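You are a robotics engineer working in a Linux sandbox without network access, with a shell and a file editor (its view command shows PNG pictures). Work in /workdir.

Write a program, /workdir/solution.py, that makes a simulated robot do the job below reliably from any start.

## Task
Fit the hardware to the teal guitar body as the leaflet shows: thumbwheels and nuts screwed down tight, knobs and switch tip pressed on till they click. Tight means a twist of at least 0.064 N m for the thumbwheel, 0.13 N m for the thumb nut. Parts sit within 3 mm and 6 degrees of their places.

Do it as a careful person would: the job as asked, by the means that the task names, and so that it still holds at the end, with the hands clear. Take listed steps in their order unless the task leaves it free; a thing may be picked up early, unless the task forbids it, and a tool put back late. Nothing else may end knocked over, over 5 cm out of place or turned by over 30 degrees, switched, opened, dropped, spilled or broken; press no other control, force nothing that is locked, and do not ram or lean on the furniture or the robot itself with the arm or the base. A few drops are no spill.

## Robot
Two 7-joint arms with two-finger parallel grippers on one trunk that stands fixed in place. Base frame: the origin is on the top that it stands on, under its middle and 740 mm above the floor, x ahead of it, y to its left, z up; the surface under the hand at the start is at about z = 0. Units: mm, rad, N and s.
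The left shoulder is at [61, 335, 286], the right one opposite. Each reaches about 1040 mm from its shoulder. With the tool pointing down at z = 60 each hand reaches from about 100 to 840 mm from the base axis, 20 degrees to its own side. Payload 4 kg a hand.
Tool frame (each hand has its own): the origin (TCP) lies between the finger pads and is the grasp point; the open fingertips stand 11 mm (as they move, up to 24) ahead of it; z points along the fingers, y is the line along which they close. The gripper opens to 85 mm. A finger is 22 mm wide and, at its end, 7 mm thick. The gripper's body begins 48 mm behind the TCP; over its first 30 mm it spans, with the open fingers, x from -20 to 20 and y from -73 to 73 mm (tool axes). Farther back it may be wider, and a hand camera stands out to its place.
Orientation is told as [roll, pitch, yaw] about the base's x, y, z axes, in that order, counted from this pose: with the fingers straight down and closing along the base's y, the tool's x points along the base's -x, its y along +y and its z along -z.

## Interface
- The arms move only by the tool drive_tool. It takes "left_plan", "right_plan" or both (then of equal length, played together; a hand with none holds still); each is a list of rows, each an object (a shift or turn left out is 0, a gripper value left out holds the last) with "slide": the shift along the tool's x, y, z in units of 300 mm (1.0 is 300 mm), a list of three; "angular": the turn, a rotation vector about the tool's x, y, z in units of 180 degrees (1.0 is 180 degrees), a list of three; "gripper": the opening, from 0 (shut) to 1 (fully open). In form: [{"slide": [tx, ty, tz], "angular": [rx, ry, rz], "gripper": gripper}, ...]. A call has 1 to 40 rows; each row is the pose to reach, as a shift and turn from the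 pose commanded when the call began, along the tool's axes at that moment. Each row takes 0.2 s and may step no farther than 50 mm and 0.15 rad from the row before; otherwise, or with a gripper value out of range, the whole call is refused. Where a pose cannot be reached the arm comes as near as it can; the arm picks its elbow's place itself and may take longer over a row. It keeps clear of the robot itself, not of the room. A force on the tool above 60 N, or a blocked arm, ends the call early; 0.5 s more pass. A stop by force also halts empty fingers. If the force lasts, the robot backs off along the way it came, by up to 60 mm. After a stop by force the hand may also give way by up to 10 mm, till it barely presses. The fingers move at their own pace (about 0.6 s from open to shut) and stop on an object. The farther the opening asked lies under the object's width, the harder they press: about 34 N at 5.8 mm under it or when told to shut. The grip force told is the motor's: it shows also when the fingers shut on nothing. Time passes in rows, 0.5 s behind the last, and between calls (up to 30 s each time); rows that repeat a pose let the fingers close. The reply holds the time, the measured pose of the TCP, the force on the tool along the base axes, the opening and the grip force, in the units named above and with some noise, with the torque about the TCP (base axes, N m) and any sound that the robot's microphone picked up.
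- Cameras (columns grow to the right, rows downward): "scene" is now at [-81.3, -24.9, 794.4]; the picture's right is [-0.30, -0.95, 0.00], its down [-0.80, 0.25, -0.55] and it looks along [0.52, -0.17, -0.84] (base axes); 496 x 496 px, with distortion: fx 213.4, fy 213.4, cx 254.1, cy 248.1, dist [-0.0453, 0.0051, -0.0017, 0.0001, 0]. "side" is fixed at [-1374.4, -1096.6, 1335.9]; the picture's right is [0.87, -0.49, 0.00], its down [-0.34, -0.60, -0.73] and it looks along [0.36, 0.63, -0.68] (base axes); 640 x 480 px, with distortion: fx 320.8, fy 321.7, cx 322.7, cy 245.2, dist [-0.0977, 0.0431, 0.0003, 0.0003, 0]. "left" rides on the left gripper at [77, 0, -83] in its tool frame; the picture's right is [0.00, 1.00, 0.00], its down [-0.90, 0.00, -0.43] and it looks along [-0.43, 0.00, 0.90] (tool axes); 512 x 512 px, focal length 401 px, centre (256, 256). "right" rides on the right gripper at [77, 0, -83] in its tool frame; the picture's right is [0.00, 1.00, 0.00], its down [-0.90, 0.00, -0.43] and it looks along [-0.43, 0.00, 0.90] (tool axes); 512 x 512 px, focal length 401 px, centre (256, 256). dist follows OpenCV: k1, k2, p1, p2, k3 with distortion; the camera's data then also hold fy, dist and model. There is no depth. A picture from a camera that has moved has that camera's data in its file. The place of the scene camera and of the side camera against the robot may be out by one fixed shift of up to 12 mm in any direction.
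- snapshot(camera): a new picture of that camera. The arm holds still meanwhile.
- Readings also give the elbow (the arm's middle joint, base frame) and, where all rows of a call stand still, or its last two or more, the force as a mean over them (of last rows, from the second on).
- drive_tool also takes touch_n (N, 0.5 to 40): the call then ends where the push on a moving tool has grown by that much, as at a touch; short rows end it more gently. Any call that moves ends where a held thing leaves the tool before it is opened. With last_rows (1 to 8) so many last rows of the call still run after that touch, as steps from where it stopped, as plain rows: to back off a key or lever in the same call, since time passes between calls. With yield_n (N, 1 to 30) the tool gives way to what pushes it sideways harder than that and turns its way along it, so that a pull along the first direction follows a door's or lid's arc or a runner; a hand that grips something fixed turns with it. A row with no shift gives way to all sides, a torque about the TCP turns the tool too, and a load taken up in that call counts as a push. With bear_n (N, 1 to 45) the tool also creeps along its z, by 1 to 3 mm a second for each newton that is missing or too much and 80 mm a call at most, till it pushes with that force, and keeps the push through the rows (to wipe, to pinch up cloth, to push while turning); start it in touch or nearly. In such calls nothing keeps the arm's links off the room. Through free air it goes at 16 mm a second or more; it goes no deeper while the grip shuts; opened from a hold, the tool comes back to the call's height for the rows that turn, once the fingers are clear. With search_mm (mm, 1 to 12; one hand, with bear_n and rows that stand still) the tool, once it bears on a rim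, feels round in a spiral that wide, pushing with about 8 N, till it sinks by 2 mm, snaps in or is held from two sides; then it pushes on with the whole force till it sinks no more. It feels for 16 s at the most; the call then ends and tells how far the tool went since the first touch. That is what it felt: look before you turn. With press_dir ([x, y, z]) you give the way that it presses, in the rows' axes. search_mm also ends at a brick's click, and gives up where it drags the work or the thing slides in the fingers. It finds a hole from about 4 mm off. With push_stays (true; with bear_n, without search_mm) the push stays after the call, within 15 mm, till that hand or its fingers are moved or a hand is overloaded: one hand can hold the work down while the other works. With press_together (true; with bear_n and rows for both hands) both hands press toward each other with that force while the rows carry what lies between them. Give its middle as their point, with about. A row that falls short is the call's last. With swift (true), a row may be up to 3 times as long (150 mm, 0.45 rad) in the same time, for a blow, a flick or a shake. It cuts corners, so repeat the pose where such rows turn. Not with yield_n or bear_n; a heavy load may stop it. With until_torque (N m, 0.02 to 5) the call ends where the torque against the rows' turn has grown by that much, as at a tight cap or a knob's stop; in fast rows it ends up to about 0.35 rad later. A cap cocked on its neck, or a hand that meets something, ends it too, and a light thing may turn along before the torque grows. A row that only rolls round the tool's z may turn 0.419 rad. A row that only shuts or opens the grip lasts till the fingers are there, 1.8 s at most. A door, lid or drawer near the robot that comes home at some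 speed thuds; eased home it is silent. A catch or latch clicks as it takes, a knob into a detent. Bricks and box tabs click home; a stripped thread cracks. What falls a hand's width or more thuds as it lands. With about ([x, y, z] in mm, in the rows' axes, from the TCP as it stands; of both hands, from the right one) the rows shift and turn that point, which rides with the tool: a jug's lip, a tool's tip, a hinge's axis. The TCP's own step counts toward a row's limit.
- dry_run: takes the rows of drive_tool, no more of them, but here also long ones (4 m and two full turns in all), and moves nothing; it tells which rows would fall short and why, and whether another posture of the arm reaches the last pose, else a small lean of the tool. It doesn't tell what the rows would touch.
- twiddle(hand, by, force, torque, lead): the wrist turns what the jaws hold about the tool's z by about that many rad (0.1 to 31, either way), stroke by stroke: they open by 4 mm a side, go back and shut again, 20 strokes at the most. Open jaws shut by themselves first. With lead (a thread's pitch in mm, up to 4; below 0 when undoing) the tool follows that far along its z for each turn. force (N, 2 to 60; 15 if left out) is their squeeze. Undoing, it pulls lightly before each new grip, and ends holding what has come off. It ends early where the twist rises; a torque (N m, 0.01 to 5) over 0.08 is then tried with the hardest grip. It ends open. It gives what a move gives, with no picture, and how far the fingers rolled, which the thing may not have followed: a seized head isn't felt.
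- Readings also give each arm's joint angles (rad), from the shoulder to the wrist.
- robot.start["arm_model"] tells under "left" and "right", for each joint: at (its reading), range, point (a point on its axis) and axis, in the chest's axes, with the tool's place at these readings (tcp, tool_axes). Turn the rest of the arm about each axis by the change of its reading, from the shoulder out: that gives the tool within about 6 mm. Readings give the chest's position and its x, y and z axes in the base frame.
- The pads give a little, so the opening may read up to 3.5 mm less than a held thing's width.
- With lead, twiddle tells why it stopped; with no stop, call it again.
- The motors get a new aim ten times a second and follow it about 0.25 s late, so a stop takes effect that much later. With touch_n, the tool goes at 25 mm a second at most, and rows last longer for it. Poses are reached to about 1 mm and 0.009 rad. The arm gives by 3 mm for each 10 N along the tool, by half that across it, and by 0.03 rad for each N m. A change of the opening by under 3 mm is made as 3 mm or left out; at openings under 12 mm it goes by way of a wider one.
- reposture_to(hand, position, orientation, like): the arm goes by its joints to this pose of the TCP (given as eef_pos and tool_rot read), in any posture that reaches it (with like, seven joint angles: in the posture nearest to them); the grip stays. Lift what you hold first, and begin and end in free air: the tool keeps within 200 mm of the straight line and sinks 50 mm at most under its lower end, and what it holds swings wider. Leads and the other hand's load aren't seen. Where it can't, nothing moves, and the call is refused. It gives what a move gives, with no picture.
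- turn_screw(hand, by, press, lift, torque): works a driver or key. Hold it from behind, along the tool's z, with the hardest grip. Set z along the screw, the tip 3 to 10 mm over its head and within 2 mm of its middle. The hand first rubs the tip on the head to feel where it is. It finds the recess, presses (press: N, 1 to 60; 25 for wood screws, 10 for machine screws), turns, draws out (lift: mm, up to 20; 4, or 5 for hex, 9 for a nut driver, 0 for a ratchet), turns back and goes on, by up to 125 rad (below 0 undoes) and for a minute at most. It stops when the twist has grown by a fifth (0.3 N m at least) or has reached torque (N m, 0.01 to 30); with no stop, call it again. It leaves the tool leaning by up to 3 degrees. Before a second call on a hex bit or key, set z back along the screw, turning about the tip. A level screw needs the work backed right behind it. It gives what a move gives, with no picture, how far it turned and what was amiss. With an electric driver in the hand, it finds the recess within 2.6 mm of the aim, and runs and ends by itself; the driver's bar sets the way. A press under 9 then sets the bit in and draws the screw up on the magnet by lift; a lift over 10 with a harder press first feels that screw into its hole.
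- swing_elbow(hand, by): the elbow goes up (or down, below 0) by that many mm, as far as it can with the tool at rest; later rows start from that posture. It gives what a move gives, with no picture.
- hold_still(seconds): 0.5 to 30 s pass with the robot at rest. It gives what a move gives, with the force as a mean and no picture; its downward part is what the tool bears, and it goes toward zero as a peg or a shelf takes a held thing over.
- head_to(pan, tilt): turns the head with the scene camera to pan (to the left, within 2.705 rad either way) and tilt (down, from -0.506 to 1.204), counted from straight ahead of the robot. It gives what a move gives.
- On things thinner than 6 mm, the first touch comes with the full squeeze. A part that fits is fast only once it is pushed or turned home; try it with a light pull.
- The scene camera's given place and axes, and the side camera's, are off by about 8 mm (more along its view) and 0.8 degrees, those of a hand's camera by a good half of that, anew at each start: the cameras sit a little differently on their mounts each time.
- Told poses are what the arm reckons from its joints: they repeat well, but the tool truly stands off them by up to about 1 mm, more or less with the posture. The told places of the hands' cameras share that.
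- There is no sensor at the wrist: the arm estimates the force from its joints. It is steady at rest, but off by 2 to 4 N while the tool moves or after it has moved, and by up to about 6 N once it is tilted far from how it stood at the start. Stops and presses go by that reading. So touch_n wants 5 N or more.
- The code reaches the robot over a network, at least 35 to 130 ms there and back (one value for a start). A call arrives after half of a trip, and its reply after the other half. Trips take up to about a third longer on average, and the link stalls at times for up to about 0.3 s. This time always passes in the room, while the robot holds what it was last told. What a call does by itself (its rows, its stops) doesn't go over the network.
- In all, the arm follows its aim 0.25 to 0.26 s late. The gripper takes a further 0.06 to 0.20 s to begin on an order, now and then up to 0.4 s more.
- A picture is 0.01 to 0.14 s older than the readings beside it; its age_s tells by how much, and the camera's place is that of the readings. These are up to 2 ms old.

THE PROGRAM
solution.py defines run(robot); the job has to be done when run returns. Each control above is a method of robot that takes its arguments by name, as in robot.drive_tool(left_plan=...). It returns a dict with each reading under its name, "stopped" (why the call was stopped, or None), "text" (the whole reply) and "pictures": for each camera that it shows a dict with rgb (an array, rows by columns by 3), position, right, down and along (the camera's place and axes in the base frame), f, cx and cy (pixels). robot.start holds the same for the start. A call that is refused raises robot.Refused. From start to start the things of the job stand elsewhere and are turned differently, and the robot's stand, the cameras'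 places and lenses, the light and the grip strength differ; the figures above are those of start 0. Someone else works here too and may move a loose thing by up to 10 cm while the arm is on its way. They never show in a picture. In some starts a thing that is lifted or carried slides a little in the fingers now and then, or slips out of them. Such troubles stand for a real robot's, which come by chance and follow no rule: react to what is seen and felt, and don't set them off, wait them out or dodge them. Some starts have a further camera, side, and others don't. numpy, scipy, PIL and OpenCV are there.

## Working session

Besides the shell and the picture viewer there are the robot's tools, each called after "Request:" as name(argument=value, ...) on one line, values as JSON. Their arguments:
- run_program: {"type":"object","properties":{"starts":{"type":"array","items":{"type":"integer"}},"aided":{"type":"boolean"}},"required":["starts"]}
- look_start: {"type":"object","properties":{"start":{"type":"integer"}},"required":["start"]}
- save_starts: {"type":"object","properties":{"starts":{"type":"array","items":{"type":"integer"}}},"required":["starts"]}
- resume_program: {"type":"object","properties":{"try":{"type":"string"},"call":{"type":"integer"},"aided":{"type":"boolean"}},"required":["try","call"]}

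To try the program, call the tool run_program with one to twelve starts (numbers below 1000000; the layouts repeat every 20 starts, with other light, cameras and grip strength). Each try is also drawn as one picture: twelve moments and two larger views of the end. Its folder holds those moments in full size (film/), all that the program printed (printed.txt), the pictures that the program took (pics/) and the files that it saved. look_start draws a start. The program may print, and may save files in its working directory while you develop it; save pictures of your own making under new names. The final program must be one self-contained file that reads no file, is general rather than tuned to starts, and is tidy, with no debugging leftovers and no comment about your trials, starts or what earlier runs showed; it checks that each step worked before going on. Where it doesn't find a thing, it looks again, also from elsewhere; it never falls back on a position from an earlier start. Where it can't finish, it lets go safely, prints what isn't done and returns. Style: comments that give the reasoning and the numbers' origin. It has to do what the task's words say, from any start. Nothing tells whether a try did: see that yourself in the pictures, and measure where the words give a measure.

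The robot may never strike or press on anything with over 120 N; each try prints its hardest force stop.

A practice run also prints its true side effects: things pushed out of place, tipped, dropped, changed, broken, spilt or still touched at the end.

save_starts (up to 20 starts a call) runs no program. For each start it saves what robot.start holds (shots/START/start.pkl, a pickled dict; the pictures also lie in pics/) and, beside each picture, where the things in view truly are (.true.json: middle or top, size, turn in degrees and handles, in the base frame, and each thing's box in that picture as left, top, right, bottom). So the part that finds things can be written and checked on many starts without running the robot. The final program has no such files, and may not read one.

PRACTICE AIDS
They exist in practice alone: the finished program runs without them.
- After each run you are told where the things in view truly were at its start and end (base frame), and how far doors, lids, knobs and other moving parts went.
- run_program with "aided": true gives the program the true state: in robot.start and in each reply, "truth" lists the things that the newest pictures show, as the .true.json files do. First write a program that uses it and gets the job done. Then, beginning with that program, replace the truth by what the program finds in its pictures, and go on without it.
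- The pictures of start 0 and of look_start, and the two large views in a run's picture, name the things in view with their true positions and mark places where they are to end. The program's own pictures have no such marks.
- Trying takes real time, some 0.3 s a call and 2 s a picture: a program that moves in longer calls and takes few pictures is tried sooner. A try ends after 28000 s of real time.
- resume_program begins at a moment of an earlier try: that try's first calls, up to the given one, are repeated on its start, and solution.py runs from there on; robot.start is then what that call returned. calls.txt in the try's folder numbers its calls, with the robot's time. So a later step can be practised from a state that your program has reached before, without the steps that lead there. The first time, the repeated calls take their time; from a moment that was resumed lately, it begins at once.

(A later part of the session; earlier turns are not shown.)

View /workdir/dev/v/m2.png

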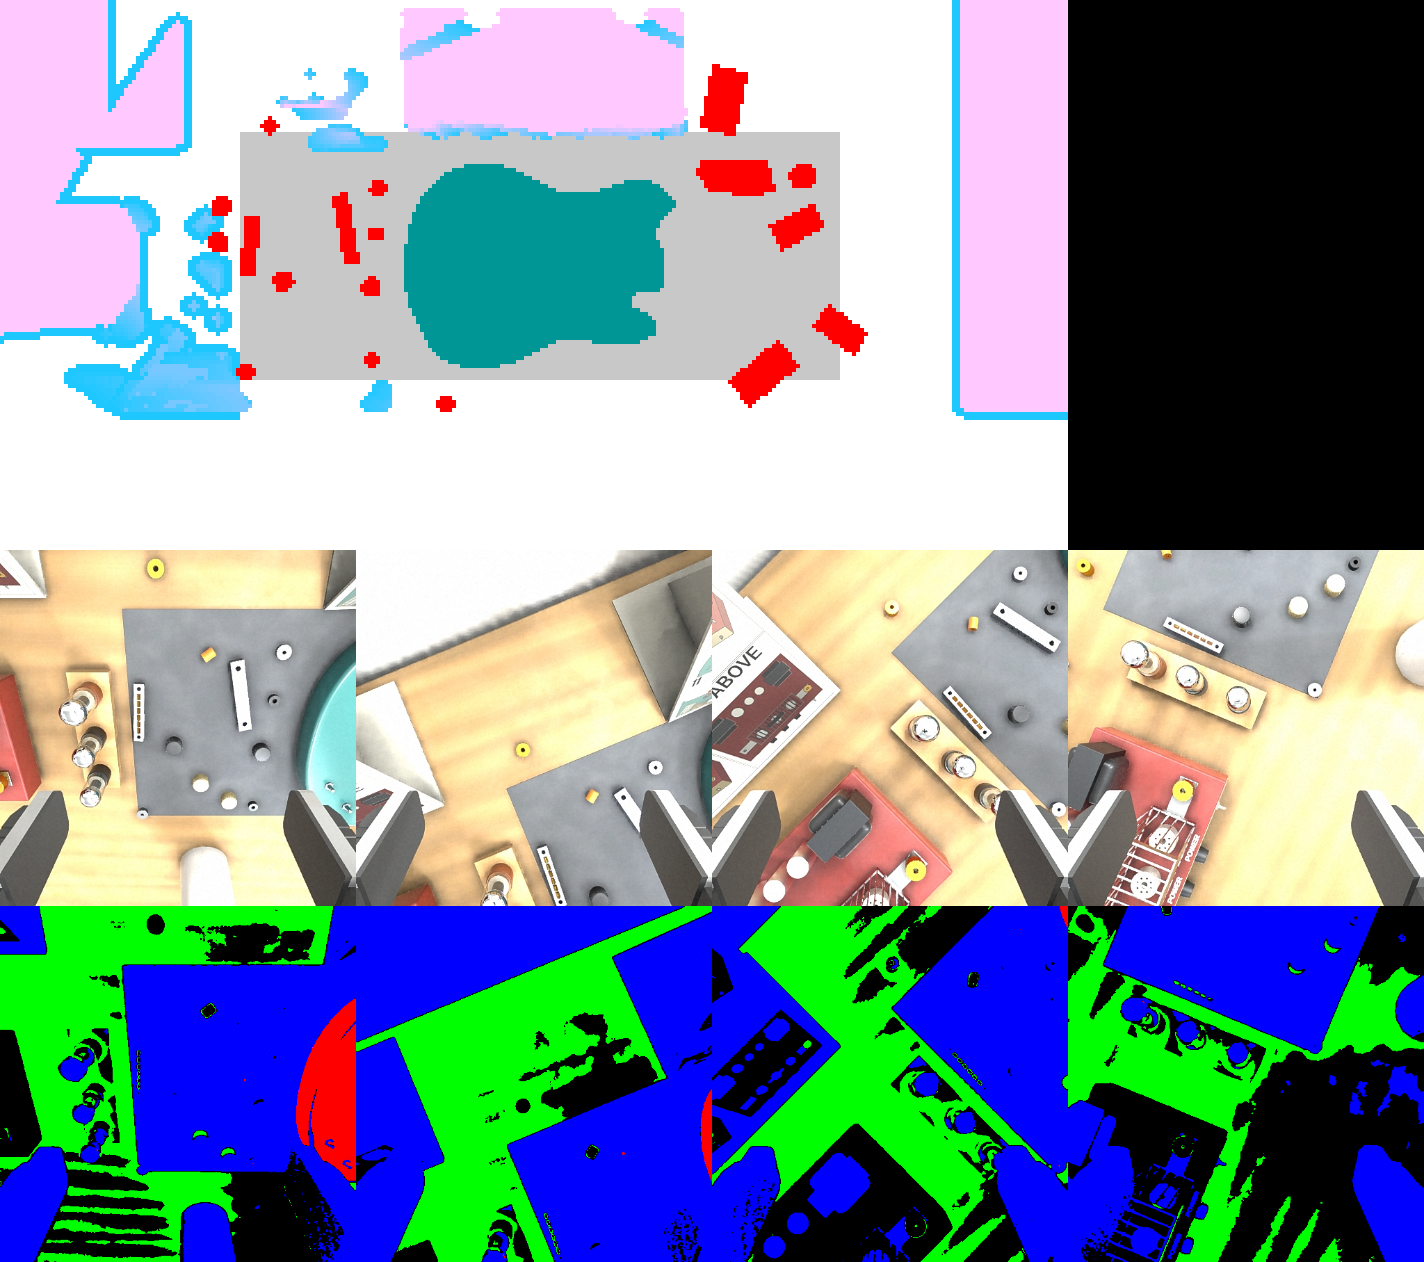

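View /workdir/dev/v/m.png

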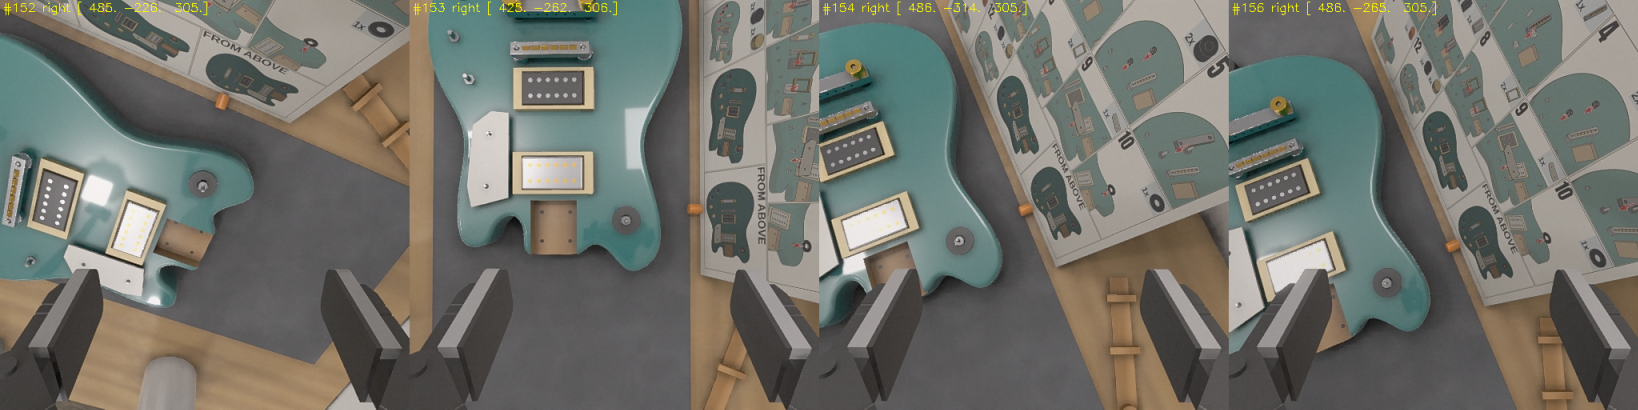

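```bash
cd /workdir; wc src/*.py; cat src/a_head.py src/b_view.py src/c_arm.py
```

```text
   105    357   2867 src/a_head.py
   115    643   5277 src/b_view.py
   357   2343  18322 src/c_arm.py
    64    424   3149 src/d_room.py
   180   1220   9133 src/e_edges.py
    79    656   4644 src/f_body.py
   240   1890  13994 src/g_parts.py
   193   1485  11926 src/h_find.py
   129   1210   7779 src/i_grips.py
   568   4139  32581 src/j_bench.py
   649   4270  35863 src/k_work.py
  2679  18637 145535 total
"""Fit the hardware to the teal guitar body in the leaflet's order.

Units are mm, rad and N; places are in the base frame unless a name says otherwise.
"""
import collections
import contextlib
import copy
import functools
import itertools
import math
import operator
import re

import cv2
import numpy as np
from scipy import ndimage
from scipy.spatial.transform import Rotation

UP = np.array([0.0, 0.0, 1.0])


class Trouble(Exception):
    """A step did not work; the text says what was seen or felt."""


class OutOfReach(Trouble):
    """An arm cannot get to a pose; nothing has moved."""


# ---------------------------------------------------------------- geometry

def wrap(angle, period=2 * math.pi):
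    return (angle + period / 2) % period - period / 2


def arccos(cosine):
    return math.acos(min(1.0, max(-1.0, cosine)))


def first(candidates):
    """The first that is not None or empty."""
    return next(filter(None, candidates), None)


def unit(vector):
    return vector / np.maximum(np.linalg.norm(vector, axis=-1, keepdims=True), 1e-9)


def turn(rotation_vector):
    return cv2.Rodrigues(np.array(rotation_vector, float))[0]


def turn_z(angle):
    c, s = math.cos(angle), math.sin(angle)
    return np.array([[c, -s, 0.0], [s, c, 0.0], [0.0, 0.0, 1.0]])


def turn_y(angle):
    c, s = math.cos(angle), math.sin(angle)
    return np.array([[c, 0.0, s], [0.0, 1.0, 0.0], [-s, 0.0, c]])


class Pose:
    """A place p and three axes, the columns of R. a @ b is b seen from the frame that holds a."""

    def __init__(self, p=(0.0, 0.0, 0.0), R=np.eye(3)):
        self.p = np.array(p, float)
        self.R = R

    def __matmul__(self, other):
        return Pose(self.apply(other.p), self.R @ other.R)

    def apply(self, points):
        return np.asarray(points, float) @ self.R.T + self.p

    def local(self, points):
        return (np.asarray(points, float) - self.p) @ self.R

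    def inverse(self):
        return Pose(-self.p @ self.R, self.R.T)

    def shifted(self, by):
        return Pose(self.p + by, self.R)

    def towards(self, other, shares):
        """The poses at these shares of the straight way to another."""
        swing = Rotation.from_matrix(self.R.T @ other.R).as_rotvec()
        return [Pose(self.p + share * (other.p - self.p), self.R @ turn(share * swing)) for share in shares]

    def gap(self, other):
        """Distance and angle to another pose."""
        return np.linalg.norm(other.p - self.p), arccos((np.trace(self.R.T @ other.R) - 1) / 2)

    @property
    def yaw(self):
        return math.atan2(self.R[1, 0], self.R[0, 0])


def upright(p, yaw=0.0):
    return Pose(p, turn_z(yaw))


def tool_axes(heading, lean=0.0):
    """Fingers down and the camera towards heading; a lean above 0 lifts the camera's side."""
    return turn_z(heading) @ np.diag([1.0, -1.0, -1.0]) @ turn_y(lean)


# ---------------------------------------------------------------- pictures

CAMERA_TILT = math.atan2(0.43, 0.90)    # with this lean a hand camera looks straight down
HAND_CAMERA = Pose((77, 0, -83), turn_y(-CAMERA_TILT) @ turn_z(math.pi / 2))    # from the data sheet


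class View:
    """One picture with its camera."""

    def __init__(self, picture):
        self.picture = np.array(picture['rgb'], np.uint8)
        u, _, vt = np.linalg.svd(np.array([picture['right'], picture['down'], picture['along']]).T)
        self.camera = self.told = Pose(picture['position'], u @ vt)
        self.focal = np.array([picture['f'], picture.get('fy', picture['f'])])
        self.centre = np.array([picture['cx'], picture['cy']])
        self.dist = picture.get('dist')
        self.usable = np.pad(np.ones(np.subtract(self.picture.shape[:2], 6), np.uint8), 3)
        self.grey = None        # the colour that the mat has in this camera's pictures
        self.tool = None        # the pose of the tool that carried the camera

    @property
    def rgb(self):
        return self.picture.astype(np.float32)

    def remount(self, mount):
        """mount is the shift and the turn by which the camera stands off its told place."""
        self.camera = self.told @ Pose(mount[:3], turn(mount[3:]))
        return self

    def hide(self, corners, margin=0):
        """Leave out what a convex thing with these corners covers, and a margin of so many pixels."""
        self.cover(cv2.convexHull(self.project(corners).astype(np.int32)), margin)

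    def cover(self, silhouette, margin=0):
        cv2.fillPoly(self.usable, [silhouette], 0)
        cv2.polylines(self.usable, [silhouette], True, 0, 1 + 2 * margin)

    def project(self, points):
        c = self.camera.local(points)
        xy = c[..., :2] / np.maximum(c[..., 2:], 1e-3)
        if self.dist is not None:
            k1, k2, p1, p2, k3 = self.dist
            x, y = np.moveaxis(np.clip(xy, -2, 2), -1, 0)
            r = x * x + y * y
            s = 1 + r * (k1 + r * (k2 + r * k3))
            xy = np.stack([x * s + 2 * p1 * x * y + p2 * (r + 2 * x * x),
                           y * s + 2 * p2 * x * y + p1 * (r + 2 * y * y)], -1)
        return np.clip(self.centre + self.focal * xy, -1e4, 1e4)

    def colours(self, pixels):
        return sample(self.rgb, pixels)

    def shows(self, pixels):
        return sample(self.usable, pixels, cv2.INTER_NEAREST, cv2.BORDER_CONSTANT) > 0

    def tones(self, rgb):
        """Colours against the mat's, as logarithms: how light, how warm (red over blue), how lime."""
        red, green, blue = np.moveaxis(np.log(rgb / self.grey + 0.03), -1, 0)
        return np.stack([green, red - blue, green - (red + blue) / 2], -1)

    def footprint(self):
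        """The piece of the table that it shows, up to 520 mm from the camera."""
        rays = np.array([(x, y, 1) for x in (-0.64, 0.64) for y in (-0.64, 0.6)]) @ self.camera.R.T
        corners = self.camera.p + rays * np.minimum(self.camera.p[2] / np.maximum(-rays[:, 2:], 1e-3), 520)
        return Grid(corners.min(0)[:2], corners.max(0)[:2], 1)

    @functools.lru_cache(maxsize=8)
    def directions(self):
        return directions(self.rgb, 1.3, 1.2)


def directions(picture, blur, grain):
    """The direction of the edge at each pixel, as cosine and sine of its doubled angle.

    Doubling makes dark-to-light and light-to-dark alike. The length is about 1 for any slope steeper
    than grain (levels a pixel), so that black on grey counts like white on grey."""
    picture = cv2.GaussianBlur(picture, (0, 0), blur)
    dx, dy = cv2.Sobel(picture, -1, 1, 0, scale=1 / 8), cv2.Sobel(picture, -1, 0, 1, scale=1 / 8)
    xx, yy, xy = (cv2.transform(a * b, np.ones((1, 3))) for a, b in ((dx, dx), (dy, dy), (dx, dy)))
    return np.dstack([yy - xx, -2 * xy]) / (xx + yy + grain ** 2)[..., None]


def sample(image, pixels, how=cv2.INTER_LINEAR, border=cv2.BORDER_REPLICATE):
    """The image's values at pixels (..., 2). remap takes only 32767 a side, hence the folding."""
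    flat = np.asarray(pixels, np.float32).reshape(-1, 2)
    folded = np.resize(flat, (len(flat) // 256 + 1, 256, 2))
    values = cv2.remap(image, folded, None, how, borderMode=border)
    return values.reshape((-1,) + image.shape[2:])[:len(flat)].reshape(pixels.shape[:-1] + image.shape[2:])


class Grid:
    """Square cells on a level plane; the first index runs along x."""

    def __init__(self, low, high, cell):
        self.low, self.cell = np.array(low, float), cell
        self.xy = np.stack(np.meshgrid(np.arange(low[0], high[0], cell),
                                       np.arange(low[1], high[1], cell), indexing='ij'), -1)
        self.shape = self.xy.shape[:2]

    def at(self, z):
        return np.dstack([self.xy, np.full(self.shape, float(z))])

    def pixels(self, points):
        return ((np.asarray(points)[..., :2] - self.low) / self.cell)[..., ::-1]

    def lookup(self, values, points):
        return sample(values, self.pixels(points), cv2.INTER_NEAREST)

    def fill(self, *polygons):
        mask = np.zeros(self.shape, np.uint8)
        for polygon in polygons:
            cv2.fillPoly(mask, [np.round(self.pixels(polygon) * 16).astype(np.int32)], 1, shift=4)
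        return mask


# ---------------------------------------------------------------- arms

UPPER_ARM, FOREARM, WRIST_TO_TCP = 421.0, 314.0, 309.0    # from robot.start["arm_model"]
SHOULDERS = {'left': np.array([60.0, 330.0, 286.0]), 'right': np.array([60.0, -330.0, 286.0])}
ROW_MM, ROW_RAD = 45.0, 0.135   # a tenth under the limits of one row
FULL_OPEN = 85.0
PAD_HALF = 11.0                 # half a finger's width


def tip_reach(opening):
    """How far the fingertips stand ahead of the TCP: 11 mm when open, on 57 mm parallel links."""
    return math.sqrt(57.0 ** 2 - (opening / 2 - 5.9) ** 2) - 32.8


def hand_balls(width, spare=0.0):
    """The hand as balls (x, y, z, radius) in the tool frame, for all openings from width to width + spare.

    The fingers' balls are points on their edges."""
    tip, opening = tip_reach(width), min(width + spare, FULL_OPEN)
    inner, balls = opening / 2, []
    for side in (-1, 1):
        # A pad is 7 to 8 mm thick; 6.5 mm up its backing makes that 13 mm.
        balls += [(x, side * y, z, 1.0) for x in (-PAD_HALF, 0, PAD_HALF)
                  for y, z in ((width / 2, tip), (inner + 8, tip), (inner + 13, tip - 6.5), (inner + 14, tip - 22))]
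        balls += [(0, side * (inner + 10), tip - 42, 18.0), (0, side * (38 + opening / 6), -52, 23.0)]
    balls += [(0, 0, -70, 30.0), (-34, 0, -103, 30.0), (60, 0, -105, 26.0), (85, 0, -97, 24.0), (52, 0, -160, 34.0)]
    balls += [(0, 0, -z, 47.0) for z in (112, 150, 190, 230, 270, 309)]
    return np.array(balls)


def hand_corners(opening):
    """Convex pieces, in the tool frame, that cover what the hand's camera sees of the hand."""
    tip, inner = tip_reach(opening), opening / 2
    section = ((inner - 1, tip + 2), (inner + 11, tip + 2), (inner + 17, tip - 6), (inner - 1, tip - 60),
               (inner + 45, tip - 38), (inner + 70, tip - 60))
    fingers = [[(x, side * y, z) for x in (-14, 14) for y, z in section] for side in (-1, 1)]
    return fingers + [[(x, y, -46) for x in (0, 22) for y in (-50, 50)]]


def radius_for(shoulder_angle, rise):
    """How far out the wrist is, at this rise over the shoulder, when the upper arm leans out by that angle."""
    drop = UPPER_ARM * math.cos(shoulder_angle) - rise
    return UPPER_ARM * math.sin(shoulder_angle) + math.sqrt(max(FOREARM ** 2 - drop ** 2, 0.0))


def straight(start, goal, step=10.0):
    """Poses along the straight way, both ends included."""
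    distance, angle = start.gap(goal)
    return start.towards(goal, np.linspace(0, 1, 2 + int(max(distance / step, angle / 0.06))))


def paced(path):
    """Cut a finely sampled path into rows that keep within a row's limits and start and end gently."""
    gaps = [a.gap(b) for a, b in zip(path, path[1:])]
    run = np.cumsum([0.0] + [max(d / ROW_MM, a / ROW_RAD) + 1e-9 for d, a in gaps])
    if run[-1] < 0.1:
        return path[-1:]
    middles = np.arange(math.ceil(run[-1]) + 2) + 0.5
    steps = np.minimum(2, np.minimum(middles, middles[::-1]))
    places = np.interp(np.cumsum(steps) * run[-1] / steps.sum(), run, np.arange(len(path)))
    index = np.minimum(places.astype(int), len(path) - 2)
    return [path[i].towards(path[i + 1], [place - i])[0] for i, place in zip(index, places)]


class Arm:
    """One arm with its gripper and camera. aim is the pose from which the next rows count."""

    def __init__(self, robot, name):
        self.robot, self.name = robot, name
        self.side = 1 if name == 'left' else -1
        self.shoulder = SHOULDERS[name]
        self.reply = robot.start
        self.aim = self.pose
        self.mount = np.zeros(6)    # see View.remount
        self.grey = None            # see View.tones
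        self.heard_click = False
        self.parked = False
        self.load = None            # the part in the fingers
        self.held = None            # its pose in the tool's frame
        self.across = 0.0           # its width between the pads
        self.holding = 0.0          # the opening read when it was gripped

    # ---- readings

    def read(self, key):
        return np.array(self.reply[f'{self.name}_{key}'], float)

    @property
    def pose(self):
        axes = Rotation.from_euler('xyz', self.read('tool_rot')).as_matrix() @ np.diag([-1.0, 1.0, -1.0])
        return Pose(self.read('eef_pos'), axes)

    @property
    def width(self):
        return min(float(self.read('gripper_width')), FULL_OPEN)

    @property
    def lift(self):
        """The upward force on the tool. It has an offset, so only its changes count."""
        return self.read('contact_force')[2]

    @property
    def lost_load(self):
        """The fingers are told to shut for as long as they hold, so they close on when a part slips out."""
        return self.load is not None and self.width < self.holding - 3

    def check_load(self):
        if self.lost_load:
            raise Trouble(f'the {self.load.kind.name} has left the fingers')

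    def call(self, control, **arguments):
        """Use one of the robot's controls. Returns why it ended early, or None."""
        try:
            self.reply = getattr(self.robot, control)(**arguments)
        except self.robot.Refused as refusal:
            raise Trouble(f'{control} was refused: {refusal}') from None
        text = self.reply['text']
        self.heard_click |= bool(re.search(r'heard:.*(snap|click)', text))
        log_call(self, control, arguments)  # DEV
        return self.reply['stopped'] or ('a row was out of reach' if 'out of reach' in text else None)

    def look(self):
        self.settle()
        self.check_load()
        view = View(self.robot.snapshot(camera=self.name)['pictures'][self.name]).remount(self.mount)
        view.tool, view.grey = self.pose, self.grey
        for corners in hand_corners(self.width):
            view.hide(view.tool.apply(corners))
        log_view(self, view)  # DEV
        return view

    def would_show(self, poses, points):
        """For each pose of the tool, the share of the points that its camera has in view past fingers and load."""
        view = View(self.robot.start['pictures'][self.name])
        view.camera = HAND_CAMERA
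        load = [self.held.apply(corners) for corners in self.load.kind.blocks] if self.load else []
        for corners in hand_corners(self.width) + load:
            view.hide(corners)
        return [view.shows(view.project(pose.local(points))).mean() for pose in poses]

    # ---- moving

    def plan(self, rows, opening=None):
        plan, before = [], np.zeros(3)
        for pose in rows:
            step = self.aim.inverse() @ pose
            angular = Rotation.from_matrix(step.R).as_rotvec()
            # Past half a turn the vector has to grow on instead of flipping over.
            before = min(angular, angular - 2 * math.pi * unit(angular), key=lambda v: np.linalg.norm(v - before))
            row = {'slide': (step.p / 300).tolist(), 'angular': (before / math.pi).tolist()}
            if opening is not None:
                row['gripper'] = min(opening / FULL_OPEN, 1.0)
            plan.append(row)
        return {f'{self.name}_plan': plan}

    def drive(self, rows, opening=None, **options):
        """Play the rows. Returns why they ended early, or None."""
        while rows:
            # Rows are given as turns from the call's first pose; beyond 2.8 rad a new call is begun.
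            count = next((k for k, row in enumerate(rows[:40]) if k and self.aim.gap(row)[1] > 2.8), 40)
            batch, rows = rows[:count], rows[count:]
            stopped = self.call('drive_tool', **self.plan(batch, opening), **options)
            self.aim = batch[-1]
            if stopped or 'bear_n' in options:
                self.settle()
                return stopped
        return None

    def settle(self):
        """Wait till the arm has stopped swaying, and count on from where it stands.

        The arm stays up to 1 mm off what is commanded; counting from the reading takes that out."""
        for _ in range(6):
            before = self.pose
            self.call('hold_still', seconds=0.5)
            if before.gap(self.pose)[0] < 0.12:
                break
        self.aim = self.pose

    def grip(self, opening):
        self.drive([self.aim], opening)

    def slide(self, goal):
        """A short, straight move through free air."""
        stopped = self.drive(paced(straight(self.aim, goal)))
        if stopped:
            raise Trouble(f'the {self.name} arm was stopped: {stopped}')

    def approach(self, goal, rises):
        """Come down over goal in stages, ending at the last of the rises.

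        Each stop is off to the side by a steady part and by about 0.3 mm of chance. Going by the
        mean of all stops takes out the one without chasing the other."""
        for count, rise in enumerate(rises, 2):
            self.slide(goal.shifted(rise * UP))
            self.aim = self.aim.shifted((self.pose.p - self.aim.p) / count)

    def feel(self, *poses, step=1.5):
        """Go slowly through these poses or to the first touch. Returns how far above the last the tool ends."""
        rows = [row for start, goal in zip((self.aim, *poses), poses) for row in straight(start, goal, step)[1:]]
        # The force reading is off by up to 4 N on the move, so 7 N is the lightest sure touch.
        self.drive(rows, touch_n=7)
        return self.pose.p[2] - poses[-1].p[2]

    def push(self, force, **options):
        """Bear straight down."""
        return self.drive([self.aim] * 5, bear_n=force, press_dir=(-self.aim.R[2]).tolist(), **options)

    def ease(self, unloaded):
        """Take the push off, or the hand would jump down on opening. The arm gives 0.3 mm a newton."""
        for _ in range(3):
            if self.lift - unloaded > 3:
                self.drive(straight(self.aim, self.aim.shifted(UP * 0.3 * (self.lift - unloaded - 1)), 3)[1:])
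                self.settle()

    def can_follow(self, rows):
        """Ask the robot. dry_run takes only 40 rows, but long ones, so the rows are thinned out."""
        rows = rows[::-math.ceil(len(rows) / 40)][::-1]
        try:
            text = self.robot.dry_run(**self.plan(rows))['text']
        except self.robot.Refused:
            return False
        if 'every row is in reach' not in text: log('   dry run:', len(rows), re.sub(r'(, \d+)+(, \d+)', r' ..\2', text)[:170].replace('\n', ' / '))  # DEV
        if f' {len(rows)} (row' in text and 'no clear posture' in text:
            raise OutOfReach(f'the {self.name} arm does not reach {rows[-1].p.round()}')
        return 'every row is in reach' in text

    def raise_elbow(self):
        """The arm picks its elbow's place itself. All planning here assumes that it stands up."""
        if abs(self.read('joint angles')[2]) > 0.9 and self.read('joint angles')[1] > 0:
            self.call('swing_elbow', hand=self.name, by=300)
            self.settle()
        _, shoulder, twist, *_ = self.read('joint angles')
        if (abs(twist) > 1.3 or shoulder < -0.1) and self.aim.p[2] > 250:
            # The shoulder has flipped over; the way back leads through the upright upper arm.
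            _, azimuth, _, _, _, roll = self.polar(self.aim)
            goal = self.from_polar([radius_for(0, 330), azimuth, 307, 0, 0, np.clip(roll, -2, 2)])
            angles = Rotation.from_matrix(goal.R @ np.diag([-1.0, 1.0, -1.0])).as_euler('xyz')
            with contextlib.suppress(Trouble):
                self.call('reposture_to', hand=self.name, position=goal.p.tolist(), orientation=angles.tolist(),
                          like=self.joints_for(goal))
                self.settle()

    # ---- a rough model of the arm, for choosing poses and ways

    def elbow_for(self, pose):
        """The wrist's middle, and the elbow's place when it stands straight above the line to it."""
        wrist = pose.p - WRIST_TO_TCP * pose.R[:, 2]
        offset = wrist - self.shoulder
        distance, radius = math.hypot(*offset), max(math.hypot(*offset[:2]), 1e-6)
        cosine = (UPPER_ARM ** 2 + distance ** 2 - FOREARM ** 2) / (2 * UPPER_ARM * distance)
        rise = math.atan2(offset[2], radius) + arccos(cosine)
        return wrist, self.shoulder + UPPER_ARM * np.append(offset[:2] / radius * math.cos(rise), math.sin(rise))

    def joints_for(self, pose):
        """The joint angles for a pose with the elbow up."""
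        wrist, elbow = self.elbow_for(pose)
        azimuth = math.atan2(wrist[1] - self.shoulder[1], wrist[0] - self.shoulder[0])
        out, across, _ = turn_z(azimuth).T
        upper, fore, (x, y, z) = (elbow - self.shoulder) / UPPER_ARM, unit(wrist - elbow), pose.R.T
        twist = math.atan2(z @ across, z @ (fore[2] * out - (fore @ out) * UP))
        return [-self.side * azimuth, math.atan2(upper @ out, upper[2]), 0.0, arccos(upper @ fore),
                self.side * twist, arccos(fore @ z), -self.side * math.atan2(fore @ y, fore @ x)]

    def strain(self, pose):
        """0 for a comfortable pose, more near joint limits and singular postures, infinite beyond."""
        distance = math.hypot(*(pose.p - WRIST_TO_TCP * pose.R[:, 2] - self.shoulder))
        # The elbow's range allows 244 to 735 mm from shoulder to wrist.
        if not 252 < distance < 724:
            return math.inf
        swing, shoulder, _, _, twist, bend, roll = self.joints_for(pose)
        if abs(swing) > 2.4 or shoulder < 0.05 or abs(twist) > 2 or bend > 1.92 or abs(roll) > 2.65:
            return math.inf
        return (max(0.0, 290 - distance) / 60 + max(0.0, distance - 680) / 60 + 8 * max(0.0, 0.22 - shoulder)
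                + 3 * max(0.0, 0.45 - bend) + 0.1 * abs(roll) + 1.5 * max(0.0, abs(roll) - 1.9))

    def polar(self, pose):
        """A pose as the arm sees it: the wrist's radius and azimuth about the shoulder, the TCP's
        height, and the tool's tilt (two values) and roll against the arm's upright plane."""
        offset = pose.p - WRIST_TO_TCP * pose.R[:, 2] - self.shoulder
        azimuth = math.atan2(offset[1], offset[0])
        axes = turn_z(-azimuth) @ pose.R
        across = math.hypot(axes[0, 2], axes[1, 2])
        tilt = np.array([axes[1, 2], -axes[0, 2], 0.0]) * math.atan2(across, -axes[2, 2]) / max(across, 1e-9)
        level = turn(-tilt) @ axes
        roll = math.atan2(level[1, 0], level[0, 0])
        # Of roll's values a turn apart, the one that the last joint has.
        last_joint = -self.side * self.joints_for(pose)[6]
        return np.array([math.hypot(*offset[:2]), azimuth, pose.p[2], *tilt[:2], last_joint + wrap(roll - last_joint)])

    def from_polar(self, polar):
        radius, azimuth, z, tilt_x, tilt_y, roll = polar
        axes = turn_z(azimuth) @ turn([tilt_x, tilt_y, 0.0]) @ tool_axes(roll)
        p = self.shoulder + turn_z(azimuth)[:, 0] * radius + WRIST_TO_TCP * axes[:, 2]
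        return Pose([p[0], p[1], z], axes)

    def raised(self, pose, height):
        """The pose lifted straight up towards this height, as far as the arm goes with ease."""
        while pose.p[2] < height - 0.1:
            higher = pose.shifted(UP * min(20, height - pose.p[2]))
            if self.strain(higher) > max(self.strain(pose) + 0.5, 1.5):
                break
            pose = higher
        return pose

    def crossings(self, leave, arrive, height):
        """Paths at this height from one pose to another: the straight one, and swings round the shoulder.

        A swing rolls the way that the last joint allows, not the shortest way, and keeps the upper arm
        leaning out, since upright it is singular and may flip over. Its different radii give a choice
        of ways past the mast."""
        def aloft(polar, radius):
            rise = height + WRIST_TO_TCP * math.cos(math.hypot(*polar[3:5])) - self.shoulder[2]
            least = max(radius_for(0.22, rise), math.sqrt(max(265 ** 2 - rise ** 2, 0.0)))
            most = math.sqrt(max(722 ** 2 - rise ** 2, 0.0))
            return np.r_[min(max(radius, least), most), polar[1], height, polar[3:]]

        start, end = self.polar(leave), self.polar(arrive)
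        if np.allclose(leave.p[:2], self.aim.p[:2]):
            last_joint = -self.side * self.read('joint angles')[6]
            start[5] = last_joint + wrap(start[5] - last_joint)
        across = straight(leave, arrive)
        worst = max(self.strain(leave), self.strain(arrive)) + 0.5
        if abs(end[5] - start[5]) + abs(end[1] - start[1]) < 3 and max(map(self.strain, across)) < worst:
            yield across
        fine = [15, 0.03, 15, 0.08, 0.08, 0.1]      # steps of about 15 mm in each of the polar values
        for radii in [(start[0], end[0])] + [(radius, radius) for radius in (end[0], start[0], 450, 350, 550)]:
            corners = [aloft(start, start[0]), aloft(start, radii[0]), aloft(end, radii[1]), aloft(end, end[0])]
            swing = [self.from_polar(polar) for a, b in zip(corners, corners[1:])
                     for polar in np.linspace(a, b, 2 + int(np.abs((b - a) / fine).max()))]
            yield straight(leave, swing[0]) + swing + straight(swing[-1], arrive)

    def balls(self, poses, hand):
        """Hand, forearm and upper arm as balls in the base frame: their centres for each pose, and their radii."""
        wrists, elbows = np.moveaxis([self.elbow_for(pose) for pose in poses], 1, 0)
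        links = [wrists + (elbows - wrists) * k / 4 for k in (1, 2, 3, 4)]
        links += [elbows + (self.shoulder - elbows) * k / 5 for k in (1, 2)]
        hands = np.array([pose.apply(hand[:, :3]) for pose in poses])
        return np.hstack([hands, np.stack(links, 1)]), np.r_[hand[:, 3], np.full(6, 60.0)]

    def hand(self):
        """The hand as it is now, with what it holds, as balls in the tool frame."""
        balls = hand_balls(self.width)
        if self.load is None:
            return balls
        points = self.held.apply(self.load.kind.corners)
        return np.vstack([balls, np.column_stack([points, np.ones(len(points))])])

    def rods(self, pose, elbow):
        wrist = pose.p - WRIST_TO_TCP * pose.R[:, 2]
        return [Rod(self.shoulder, elbow, 60), Rod(elbow, wrist, 60), Rod(wrist, pose.p, 100)]

    def parking(self, azimuth=1.2):
        """A pose out to its own side and above everything."""
        return self.from_polar([470, self.side * azimuth, 330, 0, 0, 0])
```

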